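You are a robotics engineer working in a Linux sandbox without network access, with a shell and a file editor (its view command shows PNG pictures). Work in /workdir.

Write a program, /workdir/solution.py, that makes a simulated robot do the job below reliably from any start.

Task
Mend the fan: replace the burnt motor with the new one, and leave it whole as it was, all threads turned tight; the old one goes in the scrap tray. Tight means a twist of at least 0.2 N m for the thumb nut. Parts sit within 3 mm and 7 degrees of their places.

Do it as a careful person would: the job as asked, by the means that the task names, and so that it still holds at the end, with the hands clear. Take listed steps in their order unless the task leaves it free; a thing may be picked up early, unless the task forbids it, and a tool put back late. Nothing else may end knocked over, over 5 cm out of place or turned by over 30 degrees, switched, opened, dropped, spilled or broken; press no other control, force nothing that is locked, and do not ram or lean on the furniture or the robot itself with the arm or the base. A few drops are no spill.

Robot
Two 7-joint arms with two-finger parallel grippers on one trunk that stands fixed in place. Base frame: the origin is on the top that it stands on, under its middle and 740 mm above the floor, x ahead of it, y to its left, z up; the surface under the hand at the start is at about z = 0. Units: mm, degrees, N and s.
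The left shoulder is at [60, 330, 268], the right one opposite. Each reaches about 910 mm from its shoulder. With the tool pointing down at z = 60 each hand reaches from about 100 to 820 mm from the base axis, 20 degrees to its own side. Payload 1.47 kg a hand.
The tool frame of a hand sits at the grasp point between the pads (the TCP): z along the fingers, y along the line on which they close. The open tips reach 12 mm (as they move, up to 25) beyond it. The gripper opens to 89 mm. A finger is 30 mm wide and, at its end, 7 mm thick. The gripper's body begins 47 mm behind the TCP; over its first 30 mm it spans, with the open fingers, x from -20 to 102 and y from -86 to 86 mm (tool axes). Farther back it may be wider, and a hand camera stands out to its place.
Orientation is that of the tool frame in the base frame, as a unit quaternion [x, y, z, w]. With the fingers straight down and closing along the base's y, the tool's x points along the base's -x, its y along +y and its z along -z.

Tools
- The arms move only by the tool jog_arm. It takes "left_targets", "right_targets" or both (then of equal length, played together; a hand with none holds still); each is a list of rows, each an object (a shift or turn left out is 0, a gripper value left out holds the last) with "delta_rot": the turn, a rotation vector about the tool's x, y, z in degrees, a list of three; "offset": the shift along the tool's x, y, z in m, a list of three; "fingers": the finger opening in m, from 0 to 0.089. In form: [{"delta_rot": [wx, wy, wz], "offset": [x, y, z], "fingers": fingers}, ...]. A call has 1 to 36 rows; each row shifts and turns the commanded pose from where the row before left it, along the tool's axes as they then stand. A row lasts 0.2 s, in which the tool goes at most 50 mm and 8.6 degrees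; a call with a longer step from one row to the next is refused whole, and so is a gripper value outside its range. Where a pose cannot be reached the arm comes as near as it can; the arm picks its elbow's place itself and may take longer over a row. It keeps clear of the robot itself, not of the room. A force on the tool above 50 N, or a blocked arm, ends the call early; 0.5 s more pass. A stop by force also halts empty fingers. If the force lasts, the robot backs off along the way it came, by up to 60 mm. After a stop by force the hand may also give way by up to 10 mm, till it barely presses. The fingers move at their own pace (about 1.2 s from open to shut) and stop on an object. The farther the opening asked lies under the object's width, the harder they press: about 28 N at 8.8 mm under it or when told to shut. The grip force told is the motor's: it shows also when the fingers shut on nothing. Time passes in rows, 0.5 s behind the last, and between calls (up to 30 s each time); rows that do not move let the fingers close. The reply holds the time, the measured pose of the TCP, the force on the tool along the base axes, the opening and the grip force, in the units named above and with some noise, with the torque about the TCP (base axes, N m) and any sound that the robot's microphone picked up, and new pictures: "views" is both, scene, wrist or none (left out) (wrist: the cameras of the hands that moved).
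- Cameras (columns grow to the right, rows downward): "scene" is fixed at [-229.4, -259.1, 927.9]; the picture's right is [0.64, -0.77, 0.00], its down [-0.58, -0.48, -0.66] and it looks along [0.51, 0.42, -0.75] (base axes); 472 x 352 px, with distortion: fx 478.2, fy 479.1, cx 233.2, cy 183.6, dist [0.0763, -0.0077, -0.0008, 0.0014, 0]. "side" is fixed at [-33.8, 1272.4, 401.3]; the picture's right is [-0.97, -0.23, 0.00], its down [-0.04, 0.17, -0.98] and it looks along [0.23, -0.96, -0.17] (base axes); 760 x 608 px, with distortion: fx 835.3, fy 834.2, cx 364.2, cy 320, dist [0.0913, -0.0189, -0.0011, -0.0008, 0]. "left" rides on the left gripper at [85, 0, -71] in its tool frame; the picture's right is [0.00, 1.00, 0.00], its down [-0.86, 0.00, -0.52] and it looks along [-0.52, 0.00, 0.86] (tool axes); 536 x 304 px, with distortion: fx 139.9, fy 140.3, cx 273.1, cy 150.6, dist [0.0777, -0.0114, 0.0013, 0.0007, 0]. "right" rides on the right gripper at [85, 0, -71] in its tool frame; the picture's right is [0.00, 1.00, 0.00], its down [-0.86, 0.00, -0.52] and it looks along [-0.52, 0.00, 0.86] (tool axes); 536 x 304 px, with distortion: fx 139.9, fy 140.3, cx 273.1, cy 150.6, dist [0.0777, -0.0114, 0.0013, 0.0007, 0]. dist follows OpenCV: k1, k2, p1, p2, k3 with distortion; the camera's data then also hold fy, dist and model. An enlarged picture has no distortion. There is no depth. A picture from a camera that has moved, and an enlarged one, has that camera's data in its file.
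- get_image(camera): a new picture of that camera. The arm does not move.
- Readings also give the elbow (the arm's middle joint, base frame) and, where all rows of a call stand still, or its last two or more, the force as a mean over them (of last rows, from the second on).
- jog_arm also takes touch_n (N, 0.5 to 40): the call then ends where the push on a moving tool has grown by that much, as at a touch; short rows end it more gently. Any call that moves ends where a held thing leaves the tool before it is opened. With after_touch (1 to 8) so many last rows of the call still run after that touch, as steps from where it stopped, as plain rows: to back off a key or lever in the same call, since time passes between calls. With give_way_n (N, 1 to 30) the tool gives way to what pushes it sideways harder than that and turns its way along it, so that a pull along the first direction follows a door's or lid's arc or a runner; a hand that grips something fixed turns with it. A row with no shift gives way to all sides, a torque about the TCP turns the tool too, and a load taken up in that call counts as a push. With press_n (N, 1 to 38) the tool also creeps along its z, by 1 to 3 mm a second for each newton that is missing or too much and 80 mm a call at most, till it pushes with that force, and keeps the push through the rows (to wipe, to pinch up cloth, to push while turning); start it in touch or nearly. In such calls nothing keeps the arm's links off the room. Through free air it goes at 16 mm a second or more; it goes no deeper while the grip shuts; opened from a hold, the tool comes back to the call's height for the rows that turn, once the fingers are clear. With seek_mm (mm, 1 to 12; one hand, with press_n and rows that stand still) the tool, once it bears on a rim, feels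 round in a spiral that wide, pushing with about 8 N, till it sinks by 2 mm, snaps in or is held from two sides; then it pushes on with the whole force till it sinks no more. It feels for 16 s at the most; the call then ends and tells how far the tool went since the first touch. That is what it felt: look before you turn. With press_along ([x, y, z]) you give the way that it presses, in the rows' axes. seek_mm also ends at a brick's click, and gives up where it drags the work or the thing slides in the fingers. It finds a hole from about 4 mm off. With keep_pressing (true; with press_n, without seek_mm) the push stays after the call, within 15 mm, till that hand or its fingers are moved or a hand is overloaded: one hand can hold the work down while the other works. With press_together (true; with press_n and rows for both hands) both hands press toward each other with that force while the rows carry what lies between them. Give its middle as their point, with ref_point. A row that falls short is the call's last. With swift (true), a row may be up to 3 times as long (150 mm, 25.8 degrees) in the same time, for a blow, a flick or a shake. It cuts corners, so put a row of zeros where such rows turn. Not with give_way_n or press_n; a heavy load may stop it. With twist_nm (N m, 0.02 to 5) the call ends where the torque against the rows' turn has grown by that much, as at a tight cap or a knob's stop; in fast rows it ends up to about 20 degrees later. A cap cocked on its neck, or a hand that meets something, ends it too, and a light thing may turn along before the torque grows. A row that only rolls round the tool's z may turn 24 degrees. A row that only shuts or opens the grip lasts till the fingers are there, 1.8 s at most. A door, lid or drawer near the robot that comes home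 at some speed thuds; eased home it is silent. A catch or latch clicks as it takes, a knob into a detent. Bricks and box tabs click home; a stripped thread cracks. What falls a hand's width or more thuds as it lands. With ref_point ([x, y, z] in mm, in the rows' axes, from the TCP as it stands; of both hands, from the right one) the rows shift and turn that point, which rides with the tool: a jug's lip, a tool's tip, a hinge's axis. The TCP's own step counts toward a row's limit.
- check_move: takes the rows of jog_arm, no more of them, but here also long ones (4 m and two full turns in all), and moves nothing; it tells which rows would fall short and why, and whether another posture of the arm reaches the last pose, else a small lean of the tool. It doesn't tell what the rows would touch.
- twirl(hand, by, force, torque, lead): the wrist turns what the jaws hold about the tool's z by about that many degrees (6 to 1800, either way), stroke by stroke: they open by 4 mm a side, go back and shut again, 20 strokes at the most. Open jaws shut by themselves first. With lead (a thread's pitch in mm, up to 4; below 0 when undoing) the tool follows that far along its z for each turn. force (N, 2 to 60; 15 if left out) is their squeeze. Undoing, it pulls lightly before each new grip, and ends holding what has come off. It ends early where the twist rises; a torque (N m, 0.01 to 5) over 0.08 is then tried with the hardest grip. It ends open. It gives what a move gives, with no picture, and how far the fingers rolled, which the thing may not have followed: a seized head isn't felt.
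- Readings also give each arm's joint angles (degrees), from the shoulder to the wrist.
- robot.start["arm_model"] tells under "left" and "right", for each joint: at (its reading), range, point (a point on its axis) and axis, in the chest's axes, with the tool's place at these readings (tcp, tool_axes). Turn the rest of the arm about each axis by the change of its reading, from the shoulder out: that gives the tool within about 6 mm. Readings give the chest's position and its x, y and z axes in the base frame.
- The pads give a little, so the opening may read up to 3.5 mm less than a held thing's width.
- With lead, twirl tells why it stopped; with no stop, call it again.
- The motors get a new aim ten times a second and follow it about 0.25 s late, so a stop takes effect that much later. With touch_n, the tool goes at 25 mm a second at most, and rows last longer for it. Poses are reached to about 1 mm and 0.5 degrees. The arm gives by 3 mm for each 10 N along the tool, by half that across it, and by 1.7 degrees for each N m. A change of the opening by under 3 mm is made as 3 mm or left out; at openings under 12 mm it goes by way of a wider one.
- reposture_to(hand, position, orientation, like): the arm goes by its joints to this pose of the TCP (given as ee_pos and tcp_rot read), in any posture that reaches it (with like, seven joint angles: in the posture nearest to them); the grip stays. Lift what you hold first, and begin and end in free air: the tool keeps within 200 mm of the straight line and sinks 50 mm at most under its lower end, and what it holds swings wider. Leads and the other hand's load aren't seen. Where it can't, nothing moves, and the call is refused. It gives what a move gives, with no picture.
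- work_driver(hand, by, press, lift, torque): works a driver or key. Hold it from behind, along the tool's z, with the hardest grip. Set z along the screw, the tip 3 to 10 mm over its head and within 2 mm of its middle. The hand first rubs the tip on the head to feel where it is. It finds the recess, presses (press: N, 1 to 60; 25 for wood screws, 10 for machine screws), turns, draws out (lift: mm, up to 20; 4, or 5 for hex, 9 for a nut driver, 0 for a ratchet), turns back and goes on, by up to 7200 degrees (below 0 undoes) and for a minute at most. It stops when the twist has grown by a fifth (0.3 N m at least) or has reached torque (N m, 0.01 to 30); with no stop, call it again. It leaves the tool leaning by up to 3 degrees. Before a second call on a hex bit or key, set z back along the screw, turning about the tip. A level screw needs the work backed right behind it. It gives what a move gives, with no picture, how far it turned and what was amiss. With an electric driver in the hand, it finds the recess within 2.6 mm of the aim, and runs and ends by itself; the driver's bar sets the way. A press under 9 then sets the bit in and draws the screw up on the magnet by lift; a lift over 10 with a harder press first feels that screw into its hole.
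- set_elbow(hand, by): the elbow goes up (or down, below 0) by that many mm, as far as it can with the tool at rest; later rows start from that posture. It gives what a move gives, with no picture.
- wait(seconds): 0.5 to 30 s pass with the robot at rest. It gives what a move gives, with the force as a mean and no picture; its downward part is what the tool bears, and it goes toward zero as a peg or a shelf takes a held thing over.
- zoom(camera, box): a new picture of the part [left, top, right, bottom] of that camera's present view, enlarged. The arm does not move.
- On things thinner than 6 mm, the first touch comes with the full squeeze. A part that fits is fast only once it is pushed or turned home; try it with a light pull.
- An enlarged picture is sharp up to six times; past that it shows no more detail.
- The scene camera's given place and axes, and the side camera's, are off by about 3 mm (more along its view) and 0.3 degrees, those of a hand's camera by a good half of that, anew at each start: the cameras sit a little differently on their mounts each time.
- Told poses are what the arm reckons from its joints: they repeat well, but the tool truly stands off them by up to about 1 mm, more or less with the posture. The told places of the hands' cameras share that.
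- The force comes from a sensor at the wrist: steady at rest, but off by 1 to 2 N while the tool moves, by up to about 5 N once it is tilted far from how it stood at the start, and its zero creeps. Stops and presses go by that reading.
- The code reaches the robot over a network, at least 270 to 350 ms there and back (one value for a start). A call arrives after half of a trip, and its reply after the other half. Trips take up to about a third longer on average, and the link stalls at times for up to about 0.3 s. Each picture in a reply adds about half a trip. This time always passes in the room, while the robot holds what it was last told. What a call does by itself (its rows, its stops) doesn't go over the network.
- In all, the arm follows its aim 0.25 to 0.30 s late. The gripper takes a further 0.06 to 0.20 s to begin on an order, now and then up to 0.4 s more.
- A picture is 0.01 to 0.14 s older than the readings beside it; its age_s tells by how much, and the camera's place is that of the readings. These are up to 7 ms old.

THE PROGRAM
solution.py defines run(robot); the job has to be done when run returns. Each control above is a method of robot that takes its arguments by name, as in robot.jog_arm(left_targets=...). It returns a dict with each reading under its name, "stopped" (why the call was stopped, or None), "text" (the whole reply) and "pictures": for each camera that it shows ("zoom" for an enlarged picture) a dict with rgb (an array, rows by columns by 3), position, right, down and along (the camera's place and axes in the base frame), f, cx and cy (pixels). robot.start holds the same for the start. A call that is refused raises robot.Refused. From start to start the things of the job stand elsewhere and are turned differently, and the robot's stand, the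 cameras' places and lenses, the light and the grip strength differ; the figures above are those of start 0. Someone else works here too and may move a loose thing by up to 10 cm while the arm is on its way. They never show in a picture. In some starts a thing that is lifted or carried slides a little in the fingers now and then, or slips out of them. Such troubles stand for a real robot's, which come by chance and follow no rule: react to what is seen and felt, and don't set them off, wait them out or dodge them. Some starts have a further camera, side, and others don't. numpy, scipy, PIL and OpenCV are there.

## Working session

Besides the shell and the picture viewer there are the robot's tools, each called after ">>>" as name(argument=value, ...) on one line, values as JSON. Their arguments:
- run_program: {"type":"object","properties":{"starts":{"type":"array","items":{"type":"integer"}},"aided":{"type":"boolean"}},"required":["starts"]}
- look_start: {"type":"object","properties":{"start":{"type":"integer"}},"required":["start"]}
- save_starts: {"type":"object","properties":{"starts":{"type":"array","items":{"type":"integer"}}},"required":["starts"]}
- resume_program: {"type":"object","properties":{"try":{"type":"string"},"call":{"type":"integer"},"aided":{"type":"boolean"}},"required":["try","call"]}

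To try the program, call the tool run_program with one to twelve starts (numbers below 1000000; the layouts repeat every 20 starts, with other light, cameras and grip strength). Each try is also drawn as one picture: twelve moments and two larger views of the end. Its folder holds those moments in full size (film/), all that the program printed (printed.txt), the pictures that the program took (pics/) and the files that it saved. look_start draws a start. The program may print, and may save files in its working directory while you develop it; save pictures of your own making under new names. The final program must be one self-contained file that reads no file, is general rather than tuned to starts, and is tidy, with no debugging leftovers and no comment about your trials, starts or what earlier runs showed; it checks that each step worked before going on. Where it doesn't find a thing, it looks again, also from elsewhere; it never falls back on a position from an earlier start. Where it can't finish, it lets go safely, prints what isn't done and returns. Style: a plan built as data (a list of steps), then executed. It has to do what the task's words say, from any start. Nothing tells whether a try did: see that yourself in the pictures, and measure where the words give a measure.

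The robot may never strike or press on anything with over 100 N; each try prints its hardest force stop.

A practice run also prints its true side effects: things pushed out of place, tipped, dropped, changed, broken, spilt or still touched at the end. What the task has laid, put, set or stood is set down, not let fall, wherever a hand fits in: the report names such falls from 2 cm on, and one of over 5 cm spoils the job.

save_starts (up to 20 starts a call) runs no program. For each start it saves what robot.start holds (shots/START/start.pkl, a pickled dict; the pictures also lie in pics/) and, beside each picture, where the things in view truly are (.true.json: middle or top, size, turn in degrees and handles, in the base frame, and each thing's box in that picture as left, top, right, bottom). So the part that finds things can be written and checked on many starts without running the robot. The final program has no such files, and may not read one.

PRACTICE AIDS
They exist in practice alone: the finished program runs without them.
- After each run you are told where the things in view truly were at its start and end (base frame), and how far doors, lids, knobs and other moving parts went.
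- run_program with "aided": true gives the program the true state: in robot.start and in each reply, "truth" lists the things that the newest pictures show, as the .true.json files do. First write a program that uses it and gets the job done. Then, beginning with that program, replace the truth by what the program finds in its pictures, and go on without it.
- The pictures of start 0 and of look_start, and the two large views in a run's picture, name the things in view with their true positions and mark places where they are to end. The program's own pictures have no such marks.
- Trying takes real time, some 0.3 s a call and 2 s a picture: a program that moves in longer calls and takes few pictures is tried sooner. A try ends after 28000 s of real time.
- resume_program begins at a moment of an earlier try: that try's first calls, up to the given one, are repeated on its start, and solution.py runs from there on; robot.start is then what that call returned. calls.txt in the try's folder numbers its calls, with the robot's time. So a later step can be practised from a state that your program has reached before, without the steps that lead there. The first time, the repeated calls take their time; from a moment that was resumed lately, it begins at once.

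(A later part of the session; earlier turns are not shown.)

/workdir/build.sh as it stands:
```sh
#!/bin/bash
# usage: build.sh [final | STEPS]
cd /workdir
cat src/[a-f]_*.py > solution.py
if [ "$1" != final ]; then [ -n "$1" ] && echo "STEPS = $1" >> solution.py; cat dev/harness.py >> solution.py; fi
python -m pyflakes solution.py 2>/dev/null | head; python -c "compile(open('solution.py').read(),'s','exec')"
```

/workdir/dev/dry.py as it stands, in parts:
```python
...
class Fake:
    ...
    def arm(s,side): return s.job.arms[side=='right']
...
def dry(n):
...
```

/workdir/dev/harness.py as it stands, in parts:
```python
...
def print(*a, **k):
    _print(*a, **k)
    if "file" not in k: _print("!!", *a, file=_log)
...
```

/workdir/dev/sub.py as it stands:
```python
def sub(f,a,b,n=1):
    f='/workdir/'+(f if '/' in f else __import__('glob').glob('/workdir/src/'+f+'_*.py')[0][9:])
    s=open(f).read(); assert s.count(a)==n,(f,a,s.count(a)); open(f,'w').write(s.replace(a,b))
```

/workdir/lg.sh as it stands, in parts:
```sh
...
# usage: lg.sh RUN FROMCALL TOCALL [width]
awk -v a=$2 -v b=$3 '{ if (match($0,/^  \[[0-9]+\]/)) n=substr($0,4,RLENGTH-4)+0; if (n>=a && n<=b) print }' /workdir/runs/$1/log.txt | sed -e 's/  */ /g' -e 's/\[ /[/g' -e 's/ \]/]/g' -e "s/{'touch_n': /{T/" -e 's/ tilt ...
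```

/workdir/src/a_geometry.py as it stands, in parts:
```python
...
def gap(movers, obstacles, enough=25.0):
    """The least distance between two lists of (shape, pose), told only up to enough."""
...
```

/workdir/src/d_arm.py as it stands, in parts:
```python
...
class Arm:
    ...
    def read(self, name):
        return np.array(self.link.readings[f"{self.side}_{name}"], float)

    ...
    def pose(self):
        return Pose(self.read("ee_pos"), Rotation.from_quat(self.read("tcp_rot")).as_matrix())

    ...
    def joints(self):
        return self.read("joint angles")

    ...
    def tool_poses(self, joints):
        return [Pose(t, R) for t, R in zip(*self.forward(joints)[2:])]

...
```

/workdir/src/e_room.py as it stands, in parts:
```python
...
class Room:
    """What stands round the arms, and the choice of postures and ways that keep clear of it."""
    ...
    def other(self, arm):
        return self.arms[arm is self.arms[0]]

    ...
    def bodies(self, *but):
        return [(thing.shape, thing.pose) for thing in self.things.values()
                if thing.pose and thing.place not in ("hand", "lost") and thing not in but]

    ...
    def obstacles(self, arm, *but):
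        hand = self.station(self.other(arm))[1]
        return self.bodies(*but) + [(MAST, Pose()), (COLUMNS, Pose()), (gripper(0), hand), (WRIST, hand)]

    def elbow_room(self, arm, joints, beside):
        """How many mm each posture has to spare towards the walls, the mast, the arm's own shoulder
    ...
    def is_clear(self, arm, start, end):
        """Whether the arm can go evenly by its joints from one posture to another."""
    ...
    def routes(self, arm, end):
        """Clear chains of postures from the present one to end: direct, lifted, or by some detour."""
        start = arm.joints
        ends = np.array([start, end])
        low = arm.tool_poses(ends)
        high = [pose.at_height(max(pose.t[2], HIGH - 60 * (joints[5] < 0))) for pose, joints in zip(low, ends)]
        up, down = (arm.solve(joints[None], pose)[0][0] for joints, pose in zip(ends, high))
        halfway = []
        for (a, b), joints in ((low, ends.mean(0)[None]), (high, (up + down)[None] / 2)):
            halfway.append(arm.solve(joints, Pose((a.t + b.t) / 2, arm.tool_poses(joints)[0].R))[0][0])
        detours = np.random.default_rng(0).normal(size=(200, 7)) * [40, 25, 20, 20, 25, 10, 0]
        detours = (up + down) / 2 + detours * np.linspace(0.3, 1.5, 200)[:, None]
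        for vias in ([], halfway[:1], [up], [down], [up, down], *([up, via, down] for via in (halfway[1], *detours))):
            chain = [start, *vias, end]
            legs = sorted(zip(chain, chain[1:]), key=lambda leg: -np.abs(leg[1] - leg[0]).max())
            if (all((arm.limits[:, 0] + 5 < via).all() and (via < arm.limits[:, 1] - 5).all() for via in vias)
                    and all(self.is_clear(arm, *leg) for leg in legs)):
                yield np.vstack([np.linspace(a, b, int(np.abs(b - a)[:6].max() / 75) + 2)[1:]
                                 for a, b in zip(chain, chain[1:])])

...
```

```bash
cd /workdir && cat > dev/t11.py <<'E'
exec(open('/workdir/dev/dry.py').read().split("if __name__")[0])
tp=Room.take_posture
def take_posture(self,arm,end,pose):
    t=time.time(); r=tp(self,arm,end,pose)
    if not r or time.time()-t>2:
        o=self.other(arm); J=np.linspace(arm.joints,end,14); P=arm.tool_poses(J)
        print(r,arm.side,arm.joints.round(),end.round(),pose.t.round(),round(pose.yaw),round(time.time()-t,1),'load',arm.load and arm.load.name); print('   z',np.array([p.t[2] for p in P]).round(),'\n   room',self.elbow_room(arm,J,o.joints).round(),'\n   gap',np.array([gap(arm.bodies(p),self.obstacles(arm)+o.bodies(o.pose)) for p in P]).round())
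    return r
Room.take_posture=take_posture
dry(int(sys.argv[1]))
E
python dev/t11.py 1
```

```text
False right [115.  29. -45.  98.  33.  44. -28.] [  5. -19.   2. 139. -12.  76. 146.] [ 358. -342.  205.] 45 7.0 load new motor
   z [205. 195. 188. 184. 183. 183. 184. 187. 190. 193. 196. 199. 202. 205.] 
   room [ 14.  80.  92. 104. 104. 104. 104.  90.  67.  49.  36.  28.  27.  31.] 
   gap [17. 25. 25. 25.  0.  0.  0.  0.  0.  0. 25. 25. 25. 25.]
False right [115.  29. -45.  98.  33.  44. -28.] [  5. -19.   2. 139. -12.  76. 146.] [ 358. -342.  205.] 45 7.0 load new motor
   z [205. 195. 188. 184. 183. 183. 184. 187. 190. 193. 196. 199. 202. 205.] 
   room [ 14.  80.  92. 104. 104. 104. 104.  90.  67.  49.  36.  28.  27.  31.] 
   gap [17. 25. 25. 25.  0.  0.  0.  0.  0.  0. 25. 25. 25. 25.]
False right [115.  29. -45.  98.  33.  44. -28.] [  5. -19.   2. 139. -12.  76. 146.] [ 358. -342.  205.] 45 6.8 load new motor
   z [205. 195. 188. 184. 183. 183. 184. 187. 190. 193. 196. 199. 202. 205.] 
   room [ 14.  80.  92. 104. 104. 104. 104.  90.  67.  49.  36.  28.  27.  31.] 
   gap [17. 25. 25. 25.  0.  0.  0.  0.  0.  0. 25. 25. 25. 25.]
False right [115.  29. -45.  98.  33.  44. -28.] [-11. -20.  16. 140.  -8.  75. 142.] [ 358. -342.  205.] 45 7.1 load new motor
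   z [205. 193. 186. 182. 182. 184. 187. 191. 195. 198. 201. 202. 204. 205.] 
   room [ 14.  82.  96. 104. 104. 104. 104.  85.  65.  50.  42.  40.  46.  59.] 
   gap [17. 25. 25. 25.  0.  0.  0.  0.  0.  0. 25. 25. 25. 25.]
Beginning a step again: the right arm has no clear way
False right [115.  29. -45.  98.  33.  44. -28.] [ -4. -31.  14. 150. -14.  64. 104.] [ 362. -344.  205.] 90 6.7 load new motor
   z [205. 196. 192. 190. 191. 194. 198. 202. 205. 207. 208. 207. 206. 205.] 
   room [ 14.  82.  94. 104. 104. 104.  92.  66.  46.  32.  25.  27.  37.  55.] 
   gap [17. 25. 25. 25. 11.  0.  0.  0.  0.  0. 25. 25. 25. 25.]
False right [115.  29. -45.  98.  33.  44. -28.] [ -4. -31.  14. 150. -14.  64. 104.] [ 362. -344.  205.] 90 7.3 load new motor
   z [205. 196. 192. 190. 191. 194. 198. 202. 205. 207. 208. 207. 206. 205.] 
   room [ 14.  82.  94. 104. 104. 104.  92.  66.  46.  32.  25.  27.  37.  55.] 
   gap [17. 25. 25. 25. 11.  0.  0.  0.  0.  0. 25. 25. 25. 25.]
False right [115.  29. -45.  98.  33.  44. -28.] [ -4. -31.  14. 150. -14.  64. 104.] [ 362. -344.  205.] 90 7.5 load new motor
   z [205. 196. 192. 190. 191. 194. 198. 202. 205. 207. 208. 207. 206. 205.] 
   room [ 14.  82.  94. 104. 104. 104.  92.  66.  46.  32.  25.  27.  37.  55.] 
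   gap [17. 25. 25. 25. 11.  0.  0.  0.  0.  0. 25. 25. 25. 25.]
False right [115.  29. -45.  98.  33.  44. -28.] [  9. -30.   2. 150. -20.  66. 110.] [ 362. -344.  205.] 90 6.3 load new motor
   z [205. 198. 193. 191. 190. 192. 194. 196. 199. 201. 202. 203. 204. 205.] 
   room [ 14.  80.  92. 103. 104. 104.  95.  68.  45.  27.  15.  10.  12.  22.] 
   gap [17. 25. 25. 25. 12.  0.  0.  0.  0.  0. 25. 25. 25. 25.]
Beginning a step again: the right arm has no clear way
1 yf=160 motor=[193. 294.] sim=1252 cpu=77 hold:r(-30,-82,120,55) guar:l(320,460) whee:r(173,-23) burn:r firs:r(362,-170) seco:r(425,-170) brid:r(404,-254) grom:r(509,-170) burn:r(240,-200) new:r grom:r brid:r firs:r seco:r whee:r guar:l []
```

```bash
cd /workdir && python - <<'E'
exec(open('dev/sub.py').read())
sub('e','''        for vias in ([], halfway[:1], [up], [down], [up, down], *([up, via, down] for via in (halfway[1], *detours))):
''','''        up, down = [up] * self.is_clear(arm, start, up), [down] * self.is_clear(arm, down, end)
        for vias in ([], halfway[:1], up, down, up + down, *(up + [via] + down for via in (halfway[1], *detours))):
''')
E
python dev/t11.py 1; (timeout 1500 python dev/dry.py 1000 1001 1002 1003 1004 1005 1006 1007 1008 1009 > /tmp/a.txt 2>&1 &  JIT=1 timeout 1500 python dev/dry.py 1010 1011 1012 1013 1014 1015 1016 1017 1018 1019 > /tmp/b.txt 2>&1; wait); cat /tmp/a.txt /tmp/b.txt | uniq -c | cut -c1-150
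```

```text
1 yf=160 motor=[193. 294.] sim=1255 cpu=23 hold:r(-30,-82,120,55) guar:l(320,460) whee:r(173,-23) burn:r firs:r(362,-170) seco:r(425,-170) brid:r(404,-254) grom:r(509,-170) burn:r(240,-200) new:r grom:r brid:r firs:r seco:r whee:r guar:l []
      1 1000 yf=110 motor=[317. 295.] sim=1149 cpu=27 hold:r(-30,-82,120,55) guar:l(320,460) whee:r(194,-65) burn:r firs:r(320,103) seco:r(320,40) bri
      1 1001 yf=160 motor=[193. 294.] sim=1255 cpu=24 hold:r(-30,-82,120,55) guar:l(320,460) whee:r(173,-23) burn:r firs:r(362,-170) seco:r(425,-170) 
      1 1002 yf=10 motor=[ 31. 150.] sim=1228 cpu=29 hold:r(-30,-82,120,55) guar:l(362,376) whee:l(173,-170) burn:l firs:l(236,145) seco:l(278,-212) b
      1 1003 yf=-40 motor=[230.  91.] sim=1230 cpu=29 hold:l(-39,76,75,38) guar:r(425,-443) whee:r(131,166) burn:r firs:l(320,-44) seco:l(320,-107) br
      1 1004 yf=110 motor=[351. 250.] sim=1149 cpu=27 hold:r(76,39,-15,38) guar:l(341,418) whee:r(194,-65) burn:r firs:r(320,103) seco:r(320,40) brid:
      1 1005 yf=160 motor=[181. 423.] sim=1176 cpu=30 hold:r(-30,-82,120,55) guar:l(362,376) whee:r(173,-23) burn:r firs:r(278,19) seco:r(278,-44) bri
      1 1006 yf=-40 motor=[162. 147.] sim=1149 cpu=27 hold:r(71,-36,-0,38) guar:l(341,229) whee:l(173,-212) burn:l firs:l(320,-44) seco:l(320,19) brid
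      1 1007 yf=60 motor=[270. 228.] sim=1187 cpu=25 hold:r(36,-71,-90,38) guar:l(362,355) whee:l(173,-128) burn:l firs:l(320,40) seco:r(320,-23) brid
      1 1008 yf=10 motor=[221. 222.] sim=1177 cpu=32 hold:r(-30,-82,120,55) guar:l(362,355) whee:l(173,-170) burn:l firs:l(320,-44) seco:l(299,-107) b
      1 1009 yf=60 motor=[314.  80.] sim=1188 cpu=27 hold:r(36,-71,-90,38) guar:l(341,397) whee:l(173,-128) burn:l firs:l(320,-2) seco:r(299,-65) brid
      1 1010 yf=60 motor=[267. 435.] sim=1218 cpu=28 hold:r(36,-71,-90,38) guar:l(404,397) whee:l(173,-128) burn:l firs:l(299,-65) seco:r(278,-128) br
      1 1011 yf=60 motor=[196. 243.] sim=1236 cpu=29 hold:r(36,-71,-90,38) guar:l(362,376) whee:l(173,-128) burn:l firs:l(278,-86) seco:r(299,-149) br
      1 1012 yf=60 motor=[327. 333.] sim=1193 cpu=26 hold:r(36,-71,-90,38) guar:l(467,355) whee:l(173,-128) burn:l firs:l(320,61) seco:r(320,-2) brid:
      1 1013 yf=60 motor=[213. 418.] sim=1198 cpu=27 hold:r(36,-71,-90,38) guar:l(362,418) whee:l(173,-128) burn:l firs:l(320,61) seco:r(320,124) brid
      1 1014 yf=-140 motor=[138. 113.] sim=1218 cpu=27 hold:l(-30,82,-120,55) guar:r(446,-422) whee:l(236,40) burn:l firs:l(320,103) seco:l(131,19) br
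      1 1015 yf=60 motor=[314. 174.] sim=1166 cpu=29 hold:r(36,-71,-90,38) guar:l(383,292) whee:l(173,-128) burn:l firs:l(320,61) seco:r(320,-2) brid:
      1 1016 yf=110 motor=[339. 270.] sim=1151 cpu=26 hold:r(76,-39,15,38) guar:l(320,460) whee:r(194,-65) burn:r firs:r(320,103) seco:r(320,40) brid:
      1 1017 yf=10 motor=[269. 214.] sim=1161 cpu=28 hold:r(-30,-82,120,55) guar:l(425,250) whee:l(173,-170) burn:l firs:l(278,-128) seco:l(278,-191) 
      1 1018 yf=10 motor=[132. 198.] sim=1163 cpu=38 hold:r(-30,-82,120,55) guar:l(320,229) whee:l(173,-170) burn:l firs:l(320,19) seco:l(320,-44) bri
      1 1019 yf=-40 motor=[168. 204.] sim=1250 cpu=26 hold:l(36,71,90,38) guar:r(425,-338) whee:r(383,-506) burn:r firs:l(152,-191) seco:l(236,103) br
```

```bash
cd /workdir && ./build.sh
```

```text
(no output)
```

>>> run_program(starts=[0,1,2,3,5,7,9,11,13,14,18,19], aided=true)

```text
start 0: the program ran to its end; ended at 1719 s after 862 calls; force stops 0; side effects: none; picture: runs/029_start0/film.png
truly, at the start (base frame, mm): new motor middle [321.0, 282.0, 41.0], turned -164.0 degrees; motor bridge middle [180.0, 110.0, 46.0], turned -90.0 degrees; fan wheel middle [181.0, 109.0, 86.0], turned -90.0 degrees; thumb nut middle [180.0, 164.0, 60.0], turned -90.0 degrees; thumb nut middle [180.0, 56.0, 60.0], turned -90.0 degrees; fan guard middle [180.0, 110.0, 112.0], turned -90.0 degrees; burnt motor middle [194.0, 110.0, 47.0], turned -90.0 degrees; leaflet middle [503.0, 170.0, 133.0], turned -97.0 degrees; fan frame middle [180.0, 110.0, 53.0], turned -90.0 degrees
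truly, at the end (base frame, mm): new motor middle [194.0, 112.0, 47.0], turned -90.0 degrees; grommet middle [181.0, 112.0, 45.0], turned -88.0 degrees; motor bridge middle [181.0, 111.0, 46.0], turned -91.0 degrees; fan wheel middle [181.0, 111.0, 86.0], turned -91.0 degrees; thumb nut middle [181.0, 166.0, 60.0], turned 55.0 degrees; thumb nut middle [180.0, 58.0, 60.0], turned 58.0 degrees; fan guard middle [180.0, 112.0, 112.0], turned -91.0 degrees; burnt motor middle [253.0, -251.0, 45.0], turned -90.0 degrees; scrap top [240.0, -250.0, 4.0], turned -90.0 degrees
Beginning a step again: the first nut does not get tight
The fan is mended.

start 1: the program ran to its end; ended at 763 s after 381 calls; force stops 5, the hardest at 84 N; side effects: ef bridge is still touched; picture: runs/029_start1/film.png
truly, at the start (base frame, mm): new motor middle [194.0, 308.0, 41.0], turned -5.0 degrees; motor bridge middle [180.0, 160.0, 46.0], turned -90.0 degrees; fan wheel middle [181.0, 159.0, 86.0], turned -90.0 degrees; thumb nut middle [180.0, 214.0, 60.0], turned -90.0 degrees; thumb nut middle [180.0, 106.0, 60.0], turned -90.0 degrees; fan guard middle [180.0, 160.0, 112.0], turned -90.0 degrees; burnt motor middle [194.0, 160.0, 47.0], turned -90.0 degrees; scrap top [240.0, -200.0, 4.0], turned -90.0 degrees; leaflet middle [427.0, 118.0, 133.0], turned -102.0 degrees
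truly, at the end (base frame, mm): new motor middle [194.0, 308.0, 41.0], turned -5.0 degrees; grommet middle [179.0, 161.0, 45.0], turned -90.0 degrees; motor bridge middle [581.0, -278.0, 179.0], turned -92.0 degrees; fan wheel middle [404.0, -187.0, 16.0], turned -116.0 degrees; thumb nut middle [237.0, 4.0, 9.0], turned 158.0 degrees; thumb nut middle [173.0, 25.0, 9.0], turned -100.0 degrees; fan guard middle [320.0, 465.0, 14.0], turned 0.0 degrees; burnt motor middle [192.0, 162.0, 47.0], turned -90.0 degrees; scrap top [240.0, -200.0, 4.0], turned -90.0 degrees; scrap tray middle [240.0, -200.0, 18.0], turned -90.0 degrees; leaflet middle [541.0, 138.0, 133.0], turned -93.0 degrees
Beginning a step again: the right arm was stopped: stopped (right hand): the arm was blocked (forearm on something outside); the commanded pose is now the measured one
Beginning a step again: the right arm was stopped: stopped (right hand): the force on the tool passed its limit at 84 N (the readings are from after the stop); the commanded pose is now the measured one
Beginning a step again: the right arm was stopped: stopped (right hand): the force on the tool passed its limit at 62 N (the readings are from after the stop); the commanded pose is now the measured one
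Beginning a step again: the right arm was stopped: stopped (right hand): the force on the tool passed its limit at 84 N (the readings are from after the stop); the commanded pose is now the measured one
Beginning a step again: the bridge did not come to stand
Beginning a step again: the bridge did not come to stand
Beginning a step again: the bridge did not come to stand
Beginning a step again: the bridge did not come to stand
Beginning a step again: the bridge did not come to stand
Beginning a step again: the bridge did not come to stand
Giving up: the right arm was stopped: stopped (right hand): the force on the tool passed its limit at 75 N (the readings are from after the stop); the commanded pose is now the measured one
While drawing back: the bridge did not come to stand
While drawing back: the right arm was stopped: stopped (right hand): the force on the tool passed its limit at 73 N (the readings are from after the stop); the commanded pose is now the measured one
Not done: take off bridge; take off grommet; scrap burnt motor; put in new motor; put in grommet; put in bridge; screw on first nut; screw on second nut; put in wheel; snap on guard; clear hands

start 2: the program ran to its end; ended at 1353 s after 637 calls; force stops 3, the hardest at 79 N; side effects: none; picture: runs/029_start2/film.png
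truly, at the start (base frame, mm): new motor middle [26.0, 137.0, 41.0], turned 157.0 degrees; motor bridge middle [180.0, 10.0, 46.0], turned -90.0 degrees; fan wheel middle [181.0, 9.0, 86.0], turned -90.0 degrees; thumb nut middle [180.0, 64.0, 60.0], turned -90.0 degrees; fan guard middle [180.0, 10.0, 112.0], turned -90.0 degrees; burnt motor middle [194.0, 10.0, 47.0], turned -90.0 degrees; scrap top [240.0, -350.0, 4.0], turned -90.0 degrees; leaflet middle [394.0, 52.0, 133.0], turned -92.0 degrees; scrap tray middle [240.0, -350.0, 18.0], turned -90.0 degrees; fan frame middle [180.0, 10.0, 53.0], turned -90.0 degrees
truly, at the end (base frame, mm): new motor middle [191.0, 13.0, 47.0], turned -91.0 degrees; grommet middle [178.0, 13.0, 45.0], turned -92.0 degrees; motor bridge middle [178.0, 14.0, 46.0], turned -91.0 degrees; fan wheel middle [154.0, 185.0, 16.0], turned 18.0 degrees; thumb nut middle [111.0, 26.0, 17.0], turned -71.0 degrees; thumb nut middle [177.0, -41.0, 60.0], turned -179.0 degrees; fan guard middle [426.0, -299.0, 14.0], turned -177.0 degrees; burnt motor middle [225.0, -342.0, 45.0], turned -45.0 degrees; scrap top [240.0, -350.0, 4.0], turned -90.0 degrees
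Beginning a step again: the left arm was stopped: stopped (left hand): the force on the tool passed its limit at 79 N (the readings are from after the stop); the commanded pose is now the measured one
Beginning a step again: the left arm was stopped: stopped (left hand): the force on the tool passed its limit at 50 N (the readings are from after the stop); the commanded pose is now the measured one
Beginning a step again: the second nut slipped out of the fingers
Beginning a step again: the second nut has been moved
Beginning a step again: the bridge sits tight
Beginning a step again: the right arm was stopped: stopped (right hand): the arm was blocked (hand on something outside); the commanded pose is now the measured one
Beginning a step again: the right arm was stopped: stopped (right hand): the force on the tool passed its limit at 59 N (the readings are from after the stop); the commanded pose is now the measured one
Beginning a step again: the second nut has been moved
Beginning a step again: no hand can get at the second nut
Beginning a step again: no hand can get at the second nut
Beginning a step again: no hand can get at the second nut
Beginning a step again: no hand can get at the second nut
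Beginning a step again: no hand can get at the second nut
Giving up: no hand can get at the second nut
Not done: screw on second nut; put in wheel; snap on guard; clear hands

start 3: the program ran to its end; ended at 1655 s after 819 calls; force stops 1, the hardest at 68 N; side effects: none; picture: runs/029_start3/film.png
truly, at the start (base frame, mm): new motor middle [230.0, 105.0, 41.0], turned -1.0 degrees; motor bridge middle [180.0, -40.0, 46.0], turned -90.0 degrees; fan wheel middle [181.0, -41.0, 86.0], turned -90.0 degrees; thumb nut middle [180.0, 14.0, 60.0], turned -90.0 degrees; thumb nut middle [180.0, -94.0, 60.0], turned -90.0 degrees; fan guard middle [180.0, -40.0, 112.0], turned -90.0 degrees; burnt motor middle [193.0, -40.0, 47.0], turned -90.0 degrees; scrap top [240.0, -400.0, 4.0], turned -90.0 degrees; leaflet middle [481.0, -110.0, 133.0], turned -89.0 degrees; fan frame middle [180.0, -40.0, 53.0], turned -90.0 degrees; scrap tray middle [240.0, -400.0, 18.0], turned -90.0 degrees
truly, at the end (base frame, mm): new motor middle [189.0, -37.0, 47.0], turned -93.0 degrees; grommet middle [176.0, -36.0, 45.0], turned -108.0 degrees; motor bridge middle [176.0, -37.0, 46.0], turned -93.0 degrees; fan wheel middle [176.0, -37.0, 86.0], turned -89.0 degrees; thumb nut middle [179.0, 17.0, 60.0], turned 54.0 degrees; thumb nut middle [174.0, -91.0, 60.0], turned 58.0 degrees; fan guard middle [176.0, -37.0, 112.0], turned -93.0 degrees; burnt motor middle [252.0, -401.0, 45.0], turned -90.0 degrees; scrap top [240.0, -400.0, 4.0], turned -90.0 degrees
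Beginning a step again: the left arm was stopped: stopped (left hand): the force on the tool passed its limit at 68 N (the readings are from after the stop); the commanded pose is now the measured one
The fan is mended.

start 5: the program ran to its end; ended at 865 s after 438 calls; force stops 0; side effects: none; picture: runs/029_start5/film.png
truly, at the start (base frame, mm): new motor middle [189.0, 411.0, 41.0], turned -147.0 degrees; grommet middle [180.0, 160.0, 45.0], turned -90.0 degrees; motor bridge middle [180.0, 160.0, 46.0], turned -90.0 degrees; fan wheel middle [181.0, 159.0, 86.0], turned -90.0 degrees; thumb nut middle [180.0, 214.0, 60.0], turned -90.0 degrees; thumb nut middle [180.0, 106.0, 60.0], turned -90.0 degrees; fan guard middle [180.0, 160.0, 112.0], turned -90.0 degrees; burnt motor middle [194.0, 160.0, 47.0], turned -90.0 degrees; scrap top [240.0, -200.0, 4.0], turned -90.0 degrees; leaflet middle [436.0, 35.0, 133.0], turned -91.0 degrees; fan frame middle [180.0, 160.0, 53.0], turned -90.0 degrees; scrap tray middle [240.0, -200.0, 18.0], turned -90.0 degrees
truly, at the end (base frame, mm): new motor middle [189.0, 411.0, 41.0], turned -147.0 degrees; grommet middle [488.0, -248.0, 7.0], turned -180.0 degrees; motor bridge middle [363.0, -332.0, 6.0], turned -180.0 degrees; fan wheel middle [214.0, -18.0, 16.0], turned -162.0 degrees; thumb nut middle [425.0, -247.0, 9.0], turned -112.0 degrees; thumb nut middle [362.0, -227.0, 9.0], turned -146.0 degrees; fan guard middle [362.0, 361.0, 14.0], turned -90.0 degrees; burnt motor middle [229.0, -192.0, 45.0], turned -45.0 degrees; scrap top [240.0, -200.0, 4.0], turned -90.0 degrees
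Beginning a step again: the right hand cannot go down to the new motor
Beginning a step again: the right hand cannot go down to the new motor
Beginning a step again: the left hand cannot go down to the new motor
Beginning a step again: the left hand cannot go down to the new motor
Beginning a step again: the right hand cannot go down to the new motor
Beginning a step again: the right hand cannot go down to the new motor
Giving up: the left hand cannot go down to the new motor
Not done: put in new motor; put in grommet; put in bridge; screw on first nut; screw on second nut; put in wheel; snap on guard; clear hands

start 7: the program crashed; ended at 1047 s after 540 calls; force stops 0; side effects: none; picture: runs/029_start7/film.png
truly, at the start (base frame, mm): new motor middle [270.0, 242.0, 41.0], turned 0.0 degrees; motor bridge middle [180.0, 60.0, 46.0], turned -90.0 degrees; fan wheel middle [181.0, 59.0, 86.0], turned -90.0 degrees; thumb nut middle [180.0, 114.0, 60.0], turned -90.0 degrees; thumb nut middle [180.0, 6.0, 60.0], turned -90.0 degrees; fan guard middle [180.0, 60.0, 112.0], turned -90.0 degrees; burnt motor middle [194.0, 60.0, 47.0], turned -90.0 degrees; scrap top [240.0, -300.0, 4.0], turned -90.0 degrees; leaflet middle [474.0, 20.0, 133.0], turned -80.0 degrees; fan frame middle [180.0, 60.0, 53.0], turned -90.0 degrees; scrap tray middle [240.0, -300.0, 18.0], turned -90.0 degrees
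truly, at the end (base frame, mm): new motor middle [196.0, 61.0, 47.0], turned -91.0 degrees; grommet middle [183.0, 61.0, 45.0], turned -74.0 degrees; motor bridge middle [320.0, -81.0, 6.0], turned -90.0 degrees; fan wheel middle [195.0, -124.0, 16.0], turned -71.0 degrees; thumb nut middle [320.0, 46.0, 9.0], turned 160.0 degrees; thumb nut middle [314.0, -101.0, 21.0], turned -49.0 degrees; fan guard middle [363.0, 361.0, 14.0], turned -45.0 degrees; burnt motor middle [241.0, -313.0, 45.0], turned -180.0 degrees; scrap top [240.0, -300.0, 4.0], turned -90.0 degrees; fan frame middle [183.0, 61.0, 53.0], turned -90.0 degrees; leaflet middle [474.0, 20.0, 133.0], turned -80.0 degrees; scrap tray middle [240.0, -300.0, 18.0], turned -90.0 degrees
Beginning a step again: the first nut slipped out of the fingers
Beginning a step again: the left arm was stopped: stopped in row 1 (left hand): the held thing left the tool; the commanded pose is now the measured one
Beginning a step again: the fingers met something on their way to the bridge
Beginning a step again: the fingers met something on their way to the bridge
Beginning a step again: the left arm has no clear way
Beginning a step again: the left arm has no clear way
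Beginning a step again: the grommet slipped out of the fingers
Traceback (most recent call last):
  File "solution.py", line 1605, in run
    job.carry_out(step, names)
    ~~~~~~~~~~~~~^^^^^^^^^^^^^
  File "solution.py", line 1679, in _carried
    try: return _carry_out(self, step, names)
                ~~~~~~~~~~^^^^^^^^^^^^^^^^^^^
  File "solution.py", line 1561, in carry_out
    return step(self, *(self.things[name] for name in names))
  File "solution.py", line 1506, in put_in
    arm, _ = self.offer(part)
             ~~~~~~~~~~^^^^^^
  File "solution.py", line 1483, in offer
    self.fetch(part, seats)
    ~~~~~~~~~~^^^^^^^^^^^^^
  File "solution.py", line 1331, in fetch
    if self.room.best_place(part, places, arm, arm.grip, arm.flipped)[1]:
                                               ^^^^^^^^
AttributeError: 'NoneType' object has no attribute 'grip'

start 9: the program ran to its end; ended at 1649 s after 807 calls; force stops 0; side effects: none; picture: runs/029_start9/film.png
truly, at the start (base frame, mm): new motor middle [323.0, 91.0, 41.0], turned -40.0 degrees; grommet middle [180.0, 60.0, 45.0], turned -90.0 degrees; motor bridge middle [180.0, 60.0, 46.0], turned -90.0 degrees; fan wheel middle [181.0, 59.0, 86.0], turned -90.0 degrees; thumb nut middle [180.0, 114.0, 60.0], turned -90.0 degrees; thumb nut middle [180.0, 6.0, 60.0], turned -90.0 degrees; fan guard middle [180.0, 60.0, 112.0], turned -90.0 degrees; burnt motor middle [194.0, 60.0, 47.0], turned -90.0 degrees; scrap top [240.0, -300.0, 4.0], turned -90.0 degrees; leaflet middle [518.0, 110.0, 133.0], turned -89.0 degrees; scrap tray middle [240.0, -300.0, 18.0], turned -90.0 degrees; fan frame middle [180.0, 60.0, 53.0], turned -90.0 degrees
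truly, at the end (base frame, mm): new motor middle [191.0, 70.0, 47.0], turned -91.0 degrees; grommet middle [178.0, 70.0, 45.0], turned -90.0 degrees; motor bridge middle [178.0, 69.0, 46.0], turned -91.0 degrees; fan wheel middle [179.0, 69.0, 86.0], turned -92.0 degrees; thumb nut middle [179.0, 123.0, 60.0], turned 176.0 degrees; thumb nut middle [177.0, 15.0, 60.0], turned 122.0 degrees; fan guard middle [178.0, 69.0, 112.0], turned -91.0 degrees; burnt motor middle [241.0, -313.0, 45.0], turned 180.0 degrees; scrap top [240.0, -300.0, 4.0], turned -90.0 degrees
Beginning a step again: the fingers missed the guard
Beginning a step again: the guard has been moved
Beginning a step again: the guard does not go into its place
The fan is mended.

start 11: the program ran to its end; ended at 1002 s after 596 calls; force stops 2, the hardest at 60 N; side effects: none; picture: runs/029_start11/film.png
truly, at the start (base frame, mm): new motor middle [184.0, 297.0, 41.0], turned 63.0 degrees; motor bridge middle [180.0, 60.0, 46.0], turned -90.0 degrees; fan wheel middle [181.0, 59.0, 86.0], turned -90.0 degrees; thumb nut middle [180.0, 114.0, 60.0], turned -90.0 degrees; thumb nut middle [180.0, 6.0, 60.0], turned -90.0 degrees; fan guard middle [180.0, 60.0, 112.0], turned -90.0 degrees; burnt motor middle [194.0, 60.0, 47.0], turned -90.0 degrees; scrap top [240.0, -300.0, 4.0], turned -90.0 degrees; leaflet middle [425.0, 45.0, 133.0], turned -81.0 degrees; fan frame middle [180.0, 60.0, 53.0], turned -90.0 degrees; scrap tray middle [240.0, -300.0, 18.0], turned -90.0 degrees
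truly, at the end (base frame, mm): new motor middle [184.0, 297.0, 41.0], turned 63.0 degrees; grommet middle [299.0, -144.0, 7.0], turned 90.0 degrees; motor bridge middle [489.0, -270.0, 6.0], turned -45.0 degrees; fan wheel middle [195.0, -123.0, 16.0], turned -72.0 degrees; thumb nut middle [195.0, 193.0, 9.0], turned 69.0 degrees; thumb nut middle [298.0, -80.0, 9.0], turned -54.0 degrees; fan guard middle [362.0, 382.0, 14.0], turned 0.0 degrees; burnt motor middle [253.0, -300.0, 45.0], turned -90.0 degrees; scrap top [240.0, -300.0, 4.0], turned -90.0 degrees
Beginning a step again: the first nut has been moved
Beginning a step again: the right hand did not get to its place
Beginning a step again: the left arm was stopped: stopped (left hand): the force on the tool passed its limit at 50 N (the readings are from after the stop); the commanded pose is now the measured one
Beginning a step again: the left arm has no clear way
Beginning a step again: the left arm has no clear way
Beginning a step again: the left arm has no clear way
Beginning a step again: the left arm has no clear way
Giving up: the left arm has no clear way
While drawing back: the left arm was stopped: stopped (left hand): the force on the tool passed its limit at 60 N (the readings are from after the stop); the commanded pose is now the measured one
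Not done: put in new motor; put in grommet; put in bridge; screw on first nut; screw on second nut; put in wheel; snap on guard; clear hands

start 13: the program ran to its end; ended at 884 s after 432 calls; force stops 8, the hardest at 77 N; side effects: none; picture: runs/029_start13/film.png
truly, at the start (base frame, mm): new motor middle [212.0, 359.0, 41.0], turned 145.0 degrees; grommet middle [180.0, 60.0, 45.0], turned -90.0 degrees; motor bridge middle [180.0, 60.0, 46.0], turned -90.0 degrees; fan wheel middle [181.0, 59.0, 86.0], turned -90.0 degrees; thumb nut middle [180.0, 114.0, 60.0], turned -90.0 degrees; thumb nut middle [180.0, 6.0, 60.0], turned -90.0 degrees; fan guard middle [180.0, 60.0, 112.0], turned -90.0 degrees; burnt motor middle [194.0, 60.0, 47.0], turned -90.0 degrees; scrap top [240.0, -300.0, 4.0], turned -90.0 degrees; leaflet middle [471.0, 82.0, 133.0], turned -98.0 degrees; fan frame middle [180.0, 60.0, 53.0], turned -90.0 degrees; scrap tray middle [240.0, -300.0, 18.0], turned -90.0 degrees
truly, at the end (base frame, mm): new motor middle [194.0, 61.0, 47.0], turned -90.0 degrees; grommet middle [214.0, 212.0, 7.0], turned -90.0 degrees; motor bridge middle [362.0, -207.0, 6.0], turned -45.0 degrees; fan wheel middle [213.0, -125.0, 16.0], turned 126.0 degrees; thumb nut middle [151.0, 212.0, 9.0], turned 69.0 degrees; thumb nut middle [293.0, -62.0, 9.0], turned -60.0 degrees; fan guard middle [362.0, 421.0, 14.0], turned -179.0 degrees; burnt motor middle [241.0, -313.0, 45.0], turned -180.0 degrees; scrap top [240.0, -300.0, 4.0], turned -90.0 degrees; leaflet middle [418.0, 102.0, 133.0], turned -96.0 degrees
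Beginning a step again: the left arm was stopped: stopped (left hand): the force on the tool passed its limit at 77 N (the readings are from after the stop); the commanded pose is now the measured one
Beginning a step again: the left arm was stopped: stopped (left hand): the force on the tool passed its limit at 66 N (the readings are from after the stop); the commanded pose is now the measured one
Beginning a step again: the left arm was stopped: stopped (left hand): the force on the tool passed its limit at 52 N (the readings are from after the stop); the commanded pose is now the measured one
Beginning a step again: the left arm was stopped: stopped (left hand): the force on the tool passed its limit at 50 N (the readings are from after the stop); the commanded pose is now the measured one
Beginning a step again: the left arm was stopped: stopped (left hand): the force on the tool passed its limit at 50 N (the readings are from after the stop); the commanded pose is now the measured one
Beginning a step again: the left arm was stopped: stopped (left hand): the force on the tool passed its limit at 53 N (the readings are from after the stop); the commanded pose is now the measured one
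Giving up: the left arm was stopped: stopped (left hand): the force on the tool passed its limit at 74 N (the readings are from after the stop); the commanded pose is now the measured one
While drawing back: the left arm was stopped: stopped (left hand): the force on the tool passed its limit at 73 N (the readings are from after the stop); the commanded pose is now the measured one
Not done: put in grommet; put in bridge; screw on first nut; screw on second nut; put in wheel; snap on guard; clear hands

start 14: the program ran to its end; ended at 1761 s after 912 calls; force stops 0; side effects: none; picture: runs/029_start14/film.png
truly, at the start (base frame, mm): new motor middle [72.0, 138.0, 41.0], turned -161.0 degrees; grommet middle [180.0, -140.0, 45.0], turned -90.0 degrees; motor bridge middle [180.0, -140.0, 46.0], turned -90.0 degrees; fan wheel middle [181.0, -141.0, 86.0], turned -90.0 degrees; thumb nut middle [180.0, -86.0, 60.0], turned -90.0 degrees; thumb nut middle [180.0, -194.0, 60.0], turned -90.0 degrees; fan guard middle [180.0, -140.0, 112.0], turned -90.0 degrees; burnt motor middle [194.0, -140.0, 47.0], turned -90.0 degrees; scrap top [240.0, -500.0, 4.0], turned -90.0 degrees; leaflet middle [435.0, -94.0, 133.0], turned -102.0 degrees; scrap tray middle [240.0, -500.0, 18.0], turned -90.0 degrees; fan frame middle [180.0, -140.0, 53.0], turned -90.0 degrees
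truly, at the end (base frame, mm): new motor middle [196.0, -137.0, 47.0], turned -93.0 degrees; grommet middle [183.0, -136.0, 45.0], turned -93.0 degrees; motor bridge middle [183.0, -136.0, 46.0], turned -93.0 degrees; fan wheel middle [183.0, -138.0, 86.0], turned -96.0 degrees; thumb nut middle [184.0, -82.0, 60.0], turned 108.0 degrees; thumb nut middle [179.0, -190.0, 60.0], turned 59.0 degrees; fan guard middle [182.0, -136.0, 112.0], turned -93.0 degrees; burnt motor middle [241.0, -513.0, 45.0], turned 180.0 degrees; scrap top [240.0, -500.0, 4.0], turned -90.0 degrees; scrap tray middle [240.0, -500.0, 18.0], turned -90.0 degrees
Beginning a step again: the fingers missed the wheel
Beginning a step again: the wheel has been moved
Beginning a step again: the guard does not go into its place
Beginning a step again: the guard does not go into its place
The fan is mended.

start 18: the program ran to its end; ended at 1043 s after 625 calls; force stops 2, the hardest at 67 N; side effects: ef motor old is still touched; picture: runs/029_start18/film.png
truly, at the start (base frame, mm): new motor middle [59.0, 213.0, 41.0], turned -141.0 degrees; grommet middle [180.0, 10.0, 45.0], turned -90.0 degrees; motor bridge middle [180.0, 10.0, 46.0], turned -90.0 degrees; fan wheel middle [181.0, 9.0, 86.0], turned -90.0 degrees; thumb nut middle [180.0, 64.0, 60.0], turned -90.0 degrees; thumb nut middle [180.0, -44.0, 60.0], turned -90.0 degrees; fan guard middle [180.0, 10.0, 112.0], turned -90.0 degrees; burnt motor middle [194.0, 10.0, 47.0], turned -90.0 degrees; scrap top [240.0, -350.0, 4.0], turned -90.0 degrees; leaflet middle [493.0, -66.0, 133.0], turned -83.0 degrees; scrap tray middle [240.0, -350.0, 18.0], turned -90.0 degrees; fan frame middle [180.0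, 10.0, 53.0], turned -90.0 degrees
truly, at the end (base frame, mm): new motor middle [59.0, 213.0, 41.0], turned -141.0 degrees; grommet middle [194.0, -134.0, 7.0], turned 0.0 degrees; motor bridge middle [404.0, -366.0, 6.0], turned 135.0 degrees; fan wheel middle [300.0, -156.0, 16.0], turned -76.0 degrees; thumb nut middle [321.0, -50.0, 9.0], turned 162.0 degrees; thumb nut middle [320.0, 13.0, 9.0], turned 125.0 degrees; fan guard middle [237.0, 223.0, 14.0], turned 90.0 degrees; burnt motor middle [500.0, -484.0, 380.0], turned -160.0 degrees; scrap top [240.0, -350.0, 4.0], turned -90.0 degrees
Beginning a step again: the left arm was stopped: stopped (left hand): the force on the tool passed its limit at 67 N (the readings are from after the stop); the commanded pose is now the measured one
Beginning a step again: the left arm was stopped: stopped (left hand): the force on the tool passed its limit at 50 N (the readings are from after the stop); the commanded pose is now the measured one
Beginning a step again: the burnt motor slipped out of the fingers
Beginning a step again: the burnt motor is not to be found
Beginning a step again: the burnt motor is not to be found
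Beginning a step again: the burnt motor has been moved
Beginning a step again: no hand can get at the burnt motor
Beginning a step again: no hand can get at the burnt motor
Giving up: no hand can get at the burnt motor
Not done: scrap burnt motor; put in new motor; put in grommet; put in bridge; screw on first nut; screw on second nut; put in wheel; snap on guard; clear hands

start 19: the program ran to its end; ended at 977 s after 488 calls; force stops 0; side effects: none; picture: runs/029_start19/film.png
truly, at the start (base frame, mm): new motor middle [144.0, 159.0, 41.0], turned -75.0 degrees; grommet middle [180.0, -40.0, 45.0], turned -90.0 degrees; motor bridge middle [180.0, -40.0, 46.0], turned -90.0 degrees; fan wheel middle [181.0, -41.0, 86.0], turned -90.0 degrees; thumb nut middle [180.0, 14.0, 60.0], turned -90.0 degrees; thumb nut middle [180.0, -94.0, 60.0], turned -90.0 degrees; fan guard middle [180.0, -40.0, 112.0], turned -90.0 degrees; burnt motor middle [193.0, -40.0, 47.0], turned -90.0 degrees; scrap top [240.0, -400.0, 4.0], turned -90.0 degrees; leaflet middle [398.0, 3.0, 133.0], turned -92.0 degrees; scrap tray middle [240.0, -400.0, 18.0], turned -90.0 degrees; fan frame middle [180.0, -40.0, 53.0], turned -90.0 degrees
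truly, at the end (base frame, mm): new motor middle [191.0, -39.0, 47.0], turned -91.0 degrees; grommet middle [178.0, -38.0, 45.0], turned -90.0 degrees; motor bridge middle [178.0, -38.0, 46.0], turned -90.0 degrees; fan wheel middle [384.0, -523.0, 16.0], turned -90.0 degrees; thumb nut middle [216.0, -184.0, 9.0], turned 68.0 degrees; thumb nut middle [32.0, -224.0, 9.0], turned 171.0 degrees; fan guard middle [425.0, -332.0, 14.0], turned -90.0 degrees; burnt motor middle [239.0, -390.0, 45.0], turned 0.0 degrees; scrap top [240.0, -400.0, 4.0], turned -90.0 degrees
Beginning a step again: the first nut slipped out of the fingers
Beginning a step again: the first nut has been moved
Beginning a step again: no hand can get at the first nut
Beginning a step again: no hand can get at the first nut
Beginning a step again: no hand can get at the first nut
Beginning a step again: no hand can get at the first nut
Giving up: no hand can get at the first nut
Not done: screw on first nut; screw on second nut; put in wheel; snap on guard; clear hands
```

```bash
cd /workdir; for s in 1 2 3 11 13 18; do echo "--- $s"; grep -B2 -m2 "repo.*stopped" runs/029_start$s/log.txt | sed -e 's/  */ /g' -e 's/\[ /[/g' | cut -c1-330; done
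```

```text
--- 1
 [57] t=104 r jog_5 p=[214.7 40.7 204. ] y-90 l38.1 F=[0.1 0.5 -0.3] T=0.00 w=0.0 g=20.3 j=[146 -47 -60 142 116 -38 36] 
 [58] t=106 r repo p=[215.1 40. 319.9] y-90 l38.0 F=[0.3 0.5 -0.3] T=0.03 w=0.0 g=20.0 j=[151 -50 -52 124 128 -57 25] 
 [59] t=108 r repo {'LIKE': [106, -39, -73, 115, 62, 12, 38]} p=[526.7 24.2 421.3] y-65 l74.4 F=[2.5 0.2 0. ] T=0.14 w=0.0 g=20.5 j=[127 -44 -65 116 94 -19 27] stopped (right hand): the arm was blocked (forearm on something outside) the right forearm leant on something, up to 73 N | hardest press of base, trunk or arm so far: 52
!! Beginning a step again: the right arm was stopped: stopped (right hand): the arm was blocked (forearm on something outside); the commanded pose is now the measured one
 [60] t=109 r repo p=[523.8 27.6 422.4] y-64 l74.7 F=[0.2 1.8 -0.2] T=-0.11 w=0.0 g=20.2 j=[126 -43 -65 117 94 -18 28] the right forearm leant on something, up to 35 N | hardest press of base, trunk or arm so far: 52 N
 [61] t=111 r repo {'LIKE': [125, -28, -91, 99, 47, 28, 38]} p=[619.2 3. 486.3] y-36 l83.4 F=[0. 1.4 -1. ] T=-0.08 w=0.0 g=20.8 j=[126 -34 -80 106 67 8 34] stopped (right hand): the force on the tool passed its limit at 84 N (the readings are from after the stop) the right forearm leant on something, up to 46 N | hardest press o
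--- 2
 [65] t=128 l repo p=[543. 286.9 430.6] y120 l73.7 F=[0.3 0.1 -0.1] T=-0.03 w=0.0 g=19.9 j=[83 -59 -48 125 113 -29 18] 
 [66] t=130 l repo {'LIKE': [46, -49, -64, 111, 83, 10, 29]} p=[521.5 703.7 554. ] y76 l99.0 F=[0. 0.2 0. ] T=-0.01 w=0.0 g=19.7 j=[44 -45 -65 111 86 14 29] 
 [67] t=132 l repo {'LIKE': [73, -24, -94, 101, 41, 50, 39]} p=[623. 577.5 492.6] y73 l81.3 F=[-3.7 0.1 1. ] T=-0.01 w=0.0 g=20.4 j=[64 -32 -84 104 55 37 36] stopped (left hand): the force on the tool passed its limit at 79 N (the readings are from after the stop) stopped (left hand): the force on the tool passed its limit at 79
!! Beginning a step again: the left arm was stopped: stopped (left hand): the force on the tool passed its limit at 79 N (the readings are from after the stop); the commanded pose is now the measured one
 [68] t=133 l repo {'LIKE': [100, 0, -123, 90, 0, 90, 50]} p=[623.6 560.9 477.1] y72 l74.6 F=[0. -0.7 -0.4] T=0.05 w=0.0 g=20.5 j=[66 -28 -87 102 48 44 38] stopped (left hand): the force on the tool passed its limit at 50 N (the readings are from after the stop) stopped (left hand): the force on the tool passed its limit at 50 N
--- 3
 [34] t=63 r repo {'LIKE': [100, 0, -126, 90, 0, 90, 50]} p=[483.6 -536.5 391.8] y-76 l0.2 F=[0. 0.2 -0.4] T=0.00 w=88.9 g=0.3 j=[87 0 -113 90 0 90 50] 
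 [35] t=64 l repo p=[513. 459.9 391.9] y66 l0.1 F=[-0.1 -0.2 0. ] T=0.00 w=88.9 g=0.1 j=[92 0 -108 90 0 90 50] 
 [36] t=66 l repo {'LIKE': [72, -24, -83, 100, 41, 50, 40]} p=[610. 402.3 419.3] y59 l48.4 F=[-1.8 0.6 0.8] T=0.05 w=79.2 g=0.1 j=[71 -17 -83 102 30 60 41] stopped (left hand): the force on the tool passed its limit at 68 N (the readings are from after the stop) stopped (left hand): the force on the tool passed its limit at 68 N
--- 11
 [393] t=804 l repo p=[465.8 570.4 391.6] y81 l0.1 F=[-0.4 -0.4 0.6] T=-0.02 w=57.5 g=0.1 j=[89 0 -120 90 0 90 50] 
 [394] t=807 l repo {'LIKE': [74, -11, -98, 98, 35, 46, 1]} p=[635.8 543. 450.3] y55 l52.7 F=[-29.3 -11.6 0.3] T=0.09 w=60.5 g=3.2 j=[71 -12 -94 99 34 46 2] 
 [395] t=808 l repo {'LIKE': [58, -22, -75, 105, 71, 1, -49]} p=[635.6 544.3 450.6] y55 l53.0 F=[-4.2 0.2 1.8] T=0.08 w=61.2 g=0.9 j=[70 -12 -94 99 34 46 2] stopped (left hand): the force on the tool passed its limit at 50 N (the readings are from after the stop) stopped (left hand): the force on the tool passed its limit at 50 
--
 [514] t=998 l repo p=[504.7 438.8 416.3] y55 l54.4 F=[0.1 0. 0.8] T=0.00 w=57.5 g=0.1 j=[59 -37 -43 116 127 -44 -108] 
 [515] t=1000 l repo {'LIKE': [58, -29, -69, 96, 88, 0, -56]} p=[589.4 672.6 619.9] y104 l94.7 F=[0.1 0. 0.2] T=-0.01 w=57.5 g=0.1 j=[50 -21 -69 96 95 8 -55] 
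 [516] t=1002 l repo {'LIKE': [79, -15, -100, 93, 44, 45, -3]} p=[631.2 620.9 595.2] y78 l84.1 F=[-2.7 -0.4 0.3] T=0.07 w=59.6 g=0.1 j=[63 -19 -85 93 62 30 -22] stopped (left hand): the force on the tool passed its limit at 60 N (the readings are from after the stop) stopped (left hand): the force on the tool passed its limit at
--- 13
 [412] t=851 l repo p=[282.9 -223.7 319.5] y18 l47.6 F=[0. -0.4 -0.4] T=0.05 w=57.6 g=0.0 j=[27 22 65 96 118 -42 -49] 
 [413] t=853 l repo {'LIKE': [43, 18, 13, 94, 88, -8, -24]} p=[560.2 -179.1 396.7] y32 l68.9 F=[0.3 -0.7 0.6] T=0.06 w=57.6 g=0.1 j=[43 17 13 95 84 -8 -20] 
 [414] t=854 l repo {'LIKE': [58, 13, -39, 92, 58, 26, 0]} p=[620.2 -127.1 428.8] y34 l70.4 F=[-1.7 0. 0.4] T=0.32 w=57.6 g=0.1 j=[46 16 -2 93 77 2 -16] stopped (left hand): the force on the tool passed its limit at 77 N (the readings are from after the stop) stopped (left hand): the force on the tool passed its limit at 77 N (t
!! Beginning a step again: the left arm was stopped: stopped (left hand): the force on the tool passed its limit at 77 N (the readings are from after the stop); the commanded pose is now the measured one
 [415] t=856 l repo p=[619.9 -128. 428.9] y33 l70.4 F=[-1.7 -1.4 -1. ] T=0.25 w=57.6 g=0.0 j=[46 16 -2 93 77 2 -16] 
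 [416] t=858 l repo {'LIKE': [75, 7, -62, 92, 35, 47, 17]} p=[617. -113. 445.1] y31 l68.8 F=[0.4 -1.5 0.5] T=0.15 w=57.6 g=0.1 j=[54 13 -14 96 68 6 -7] stopped (left hand): the force on the tool passed its limit at 66 N (the readings are from after the stop) stopped (left hand): the force on the tool passed its limit at 66 N (th
--- 18
 [69] t=126 l repo p=[542.9 289.3 429.8] y120 l74.0 F=[0.6 -1.5 -1.3] T=0.14 w=0.0 g=23.1 j=[82 -58 -49 125 114 -28 17] 
 [70] t=128 l repo p=[520. 706.1 553.6] y75 l99.3 F=[0.9 -0.9 -1.7] T=0.16 w=0.0 g=22.8 j=[45 -47 -65 111 85 12 28] 
 [71] t=130 l repo {'LIKE': [73, -24, -94, 101, 42, 50, 39]} p=[623.7 567.9 479.7] y73 l76.9 F=[-5. -4.1 -3.3] T=0.08 w=0.0 g=22.1 j=[65 -29 -86 103 52 42 37] stopped (left hand): the force on the tool passed its limit at 67 N (the readings are from after the stop) stopped (left hand): the force on the tool passed its limit at 6
!! Beginning a step again: the left arm was stopped: stopped (left hand): the force on the tool passed its limit at 67 N (the readings are from after the stop); the commanded pose is now the measured one
 [72] t=132 l repo {'LIKE': [100, 0, -123, 90, 0, 90, 50]} p=[624. 547.9 461. ] y72 l69.6 F=[-0.6 -1.3 -1.7] T=0.16 w=0.0 g=22.3 j=[68 -26 -90 101 45 47 38] stopped (left hand): the force on the tool passed its limit at 50 N (the readings are from after the stop) stopped (left hand): the force on the tool passed its limit at 50 
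```

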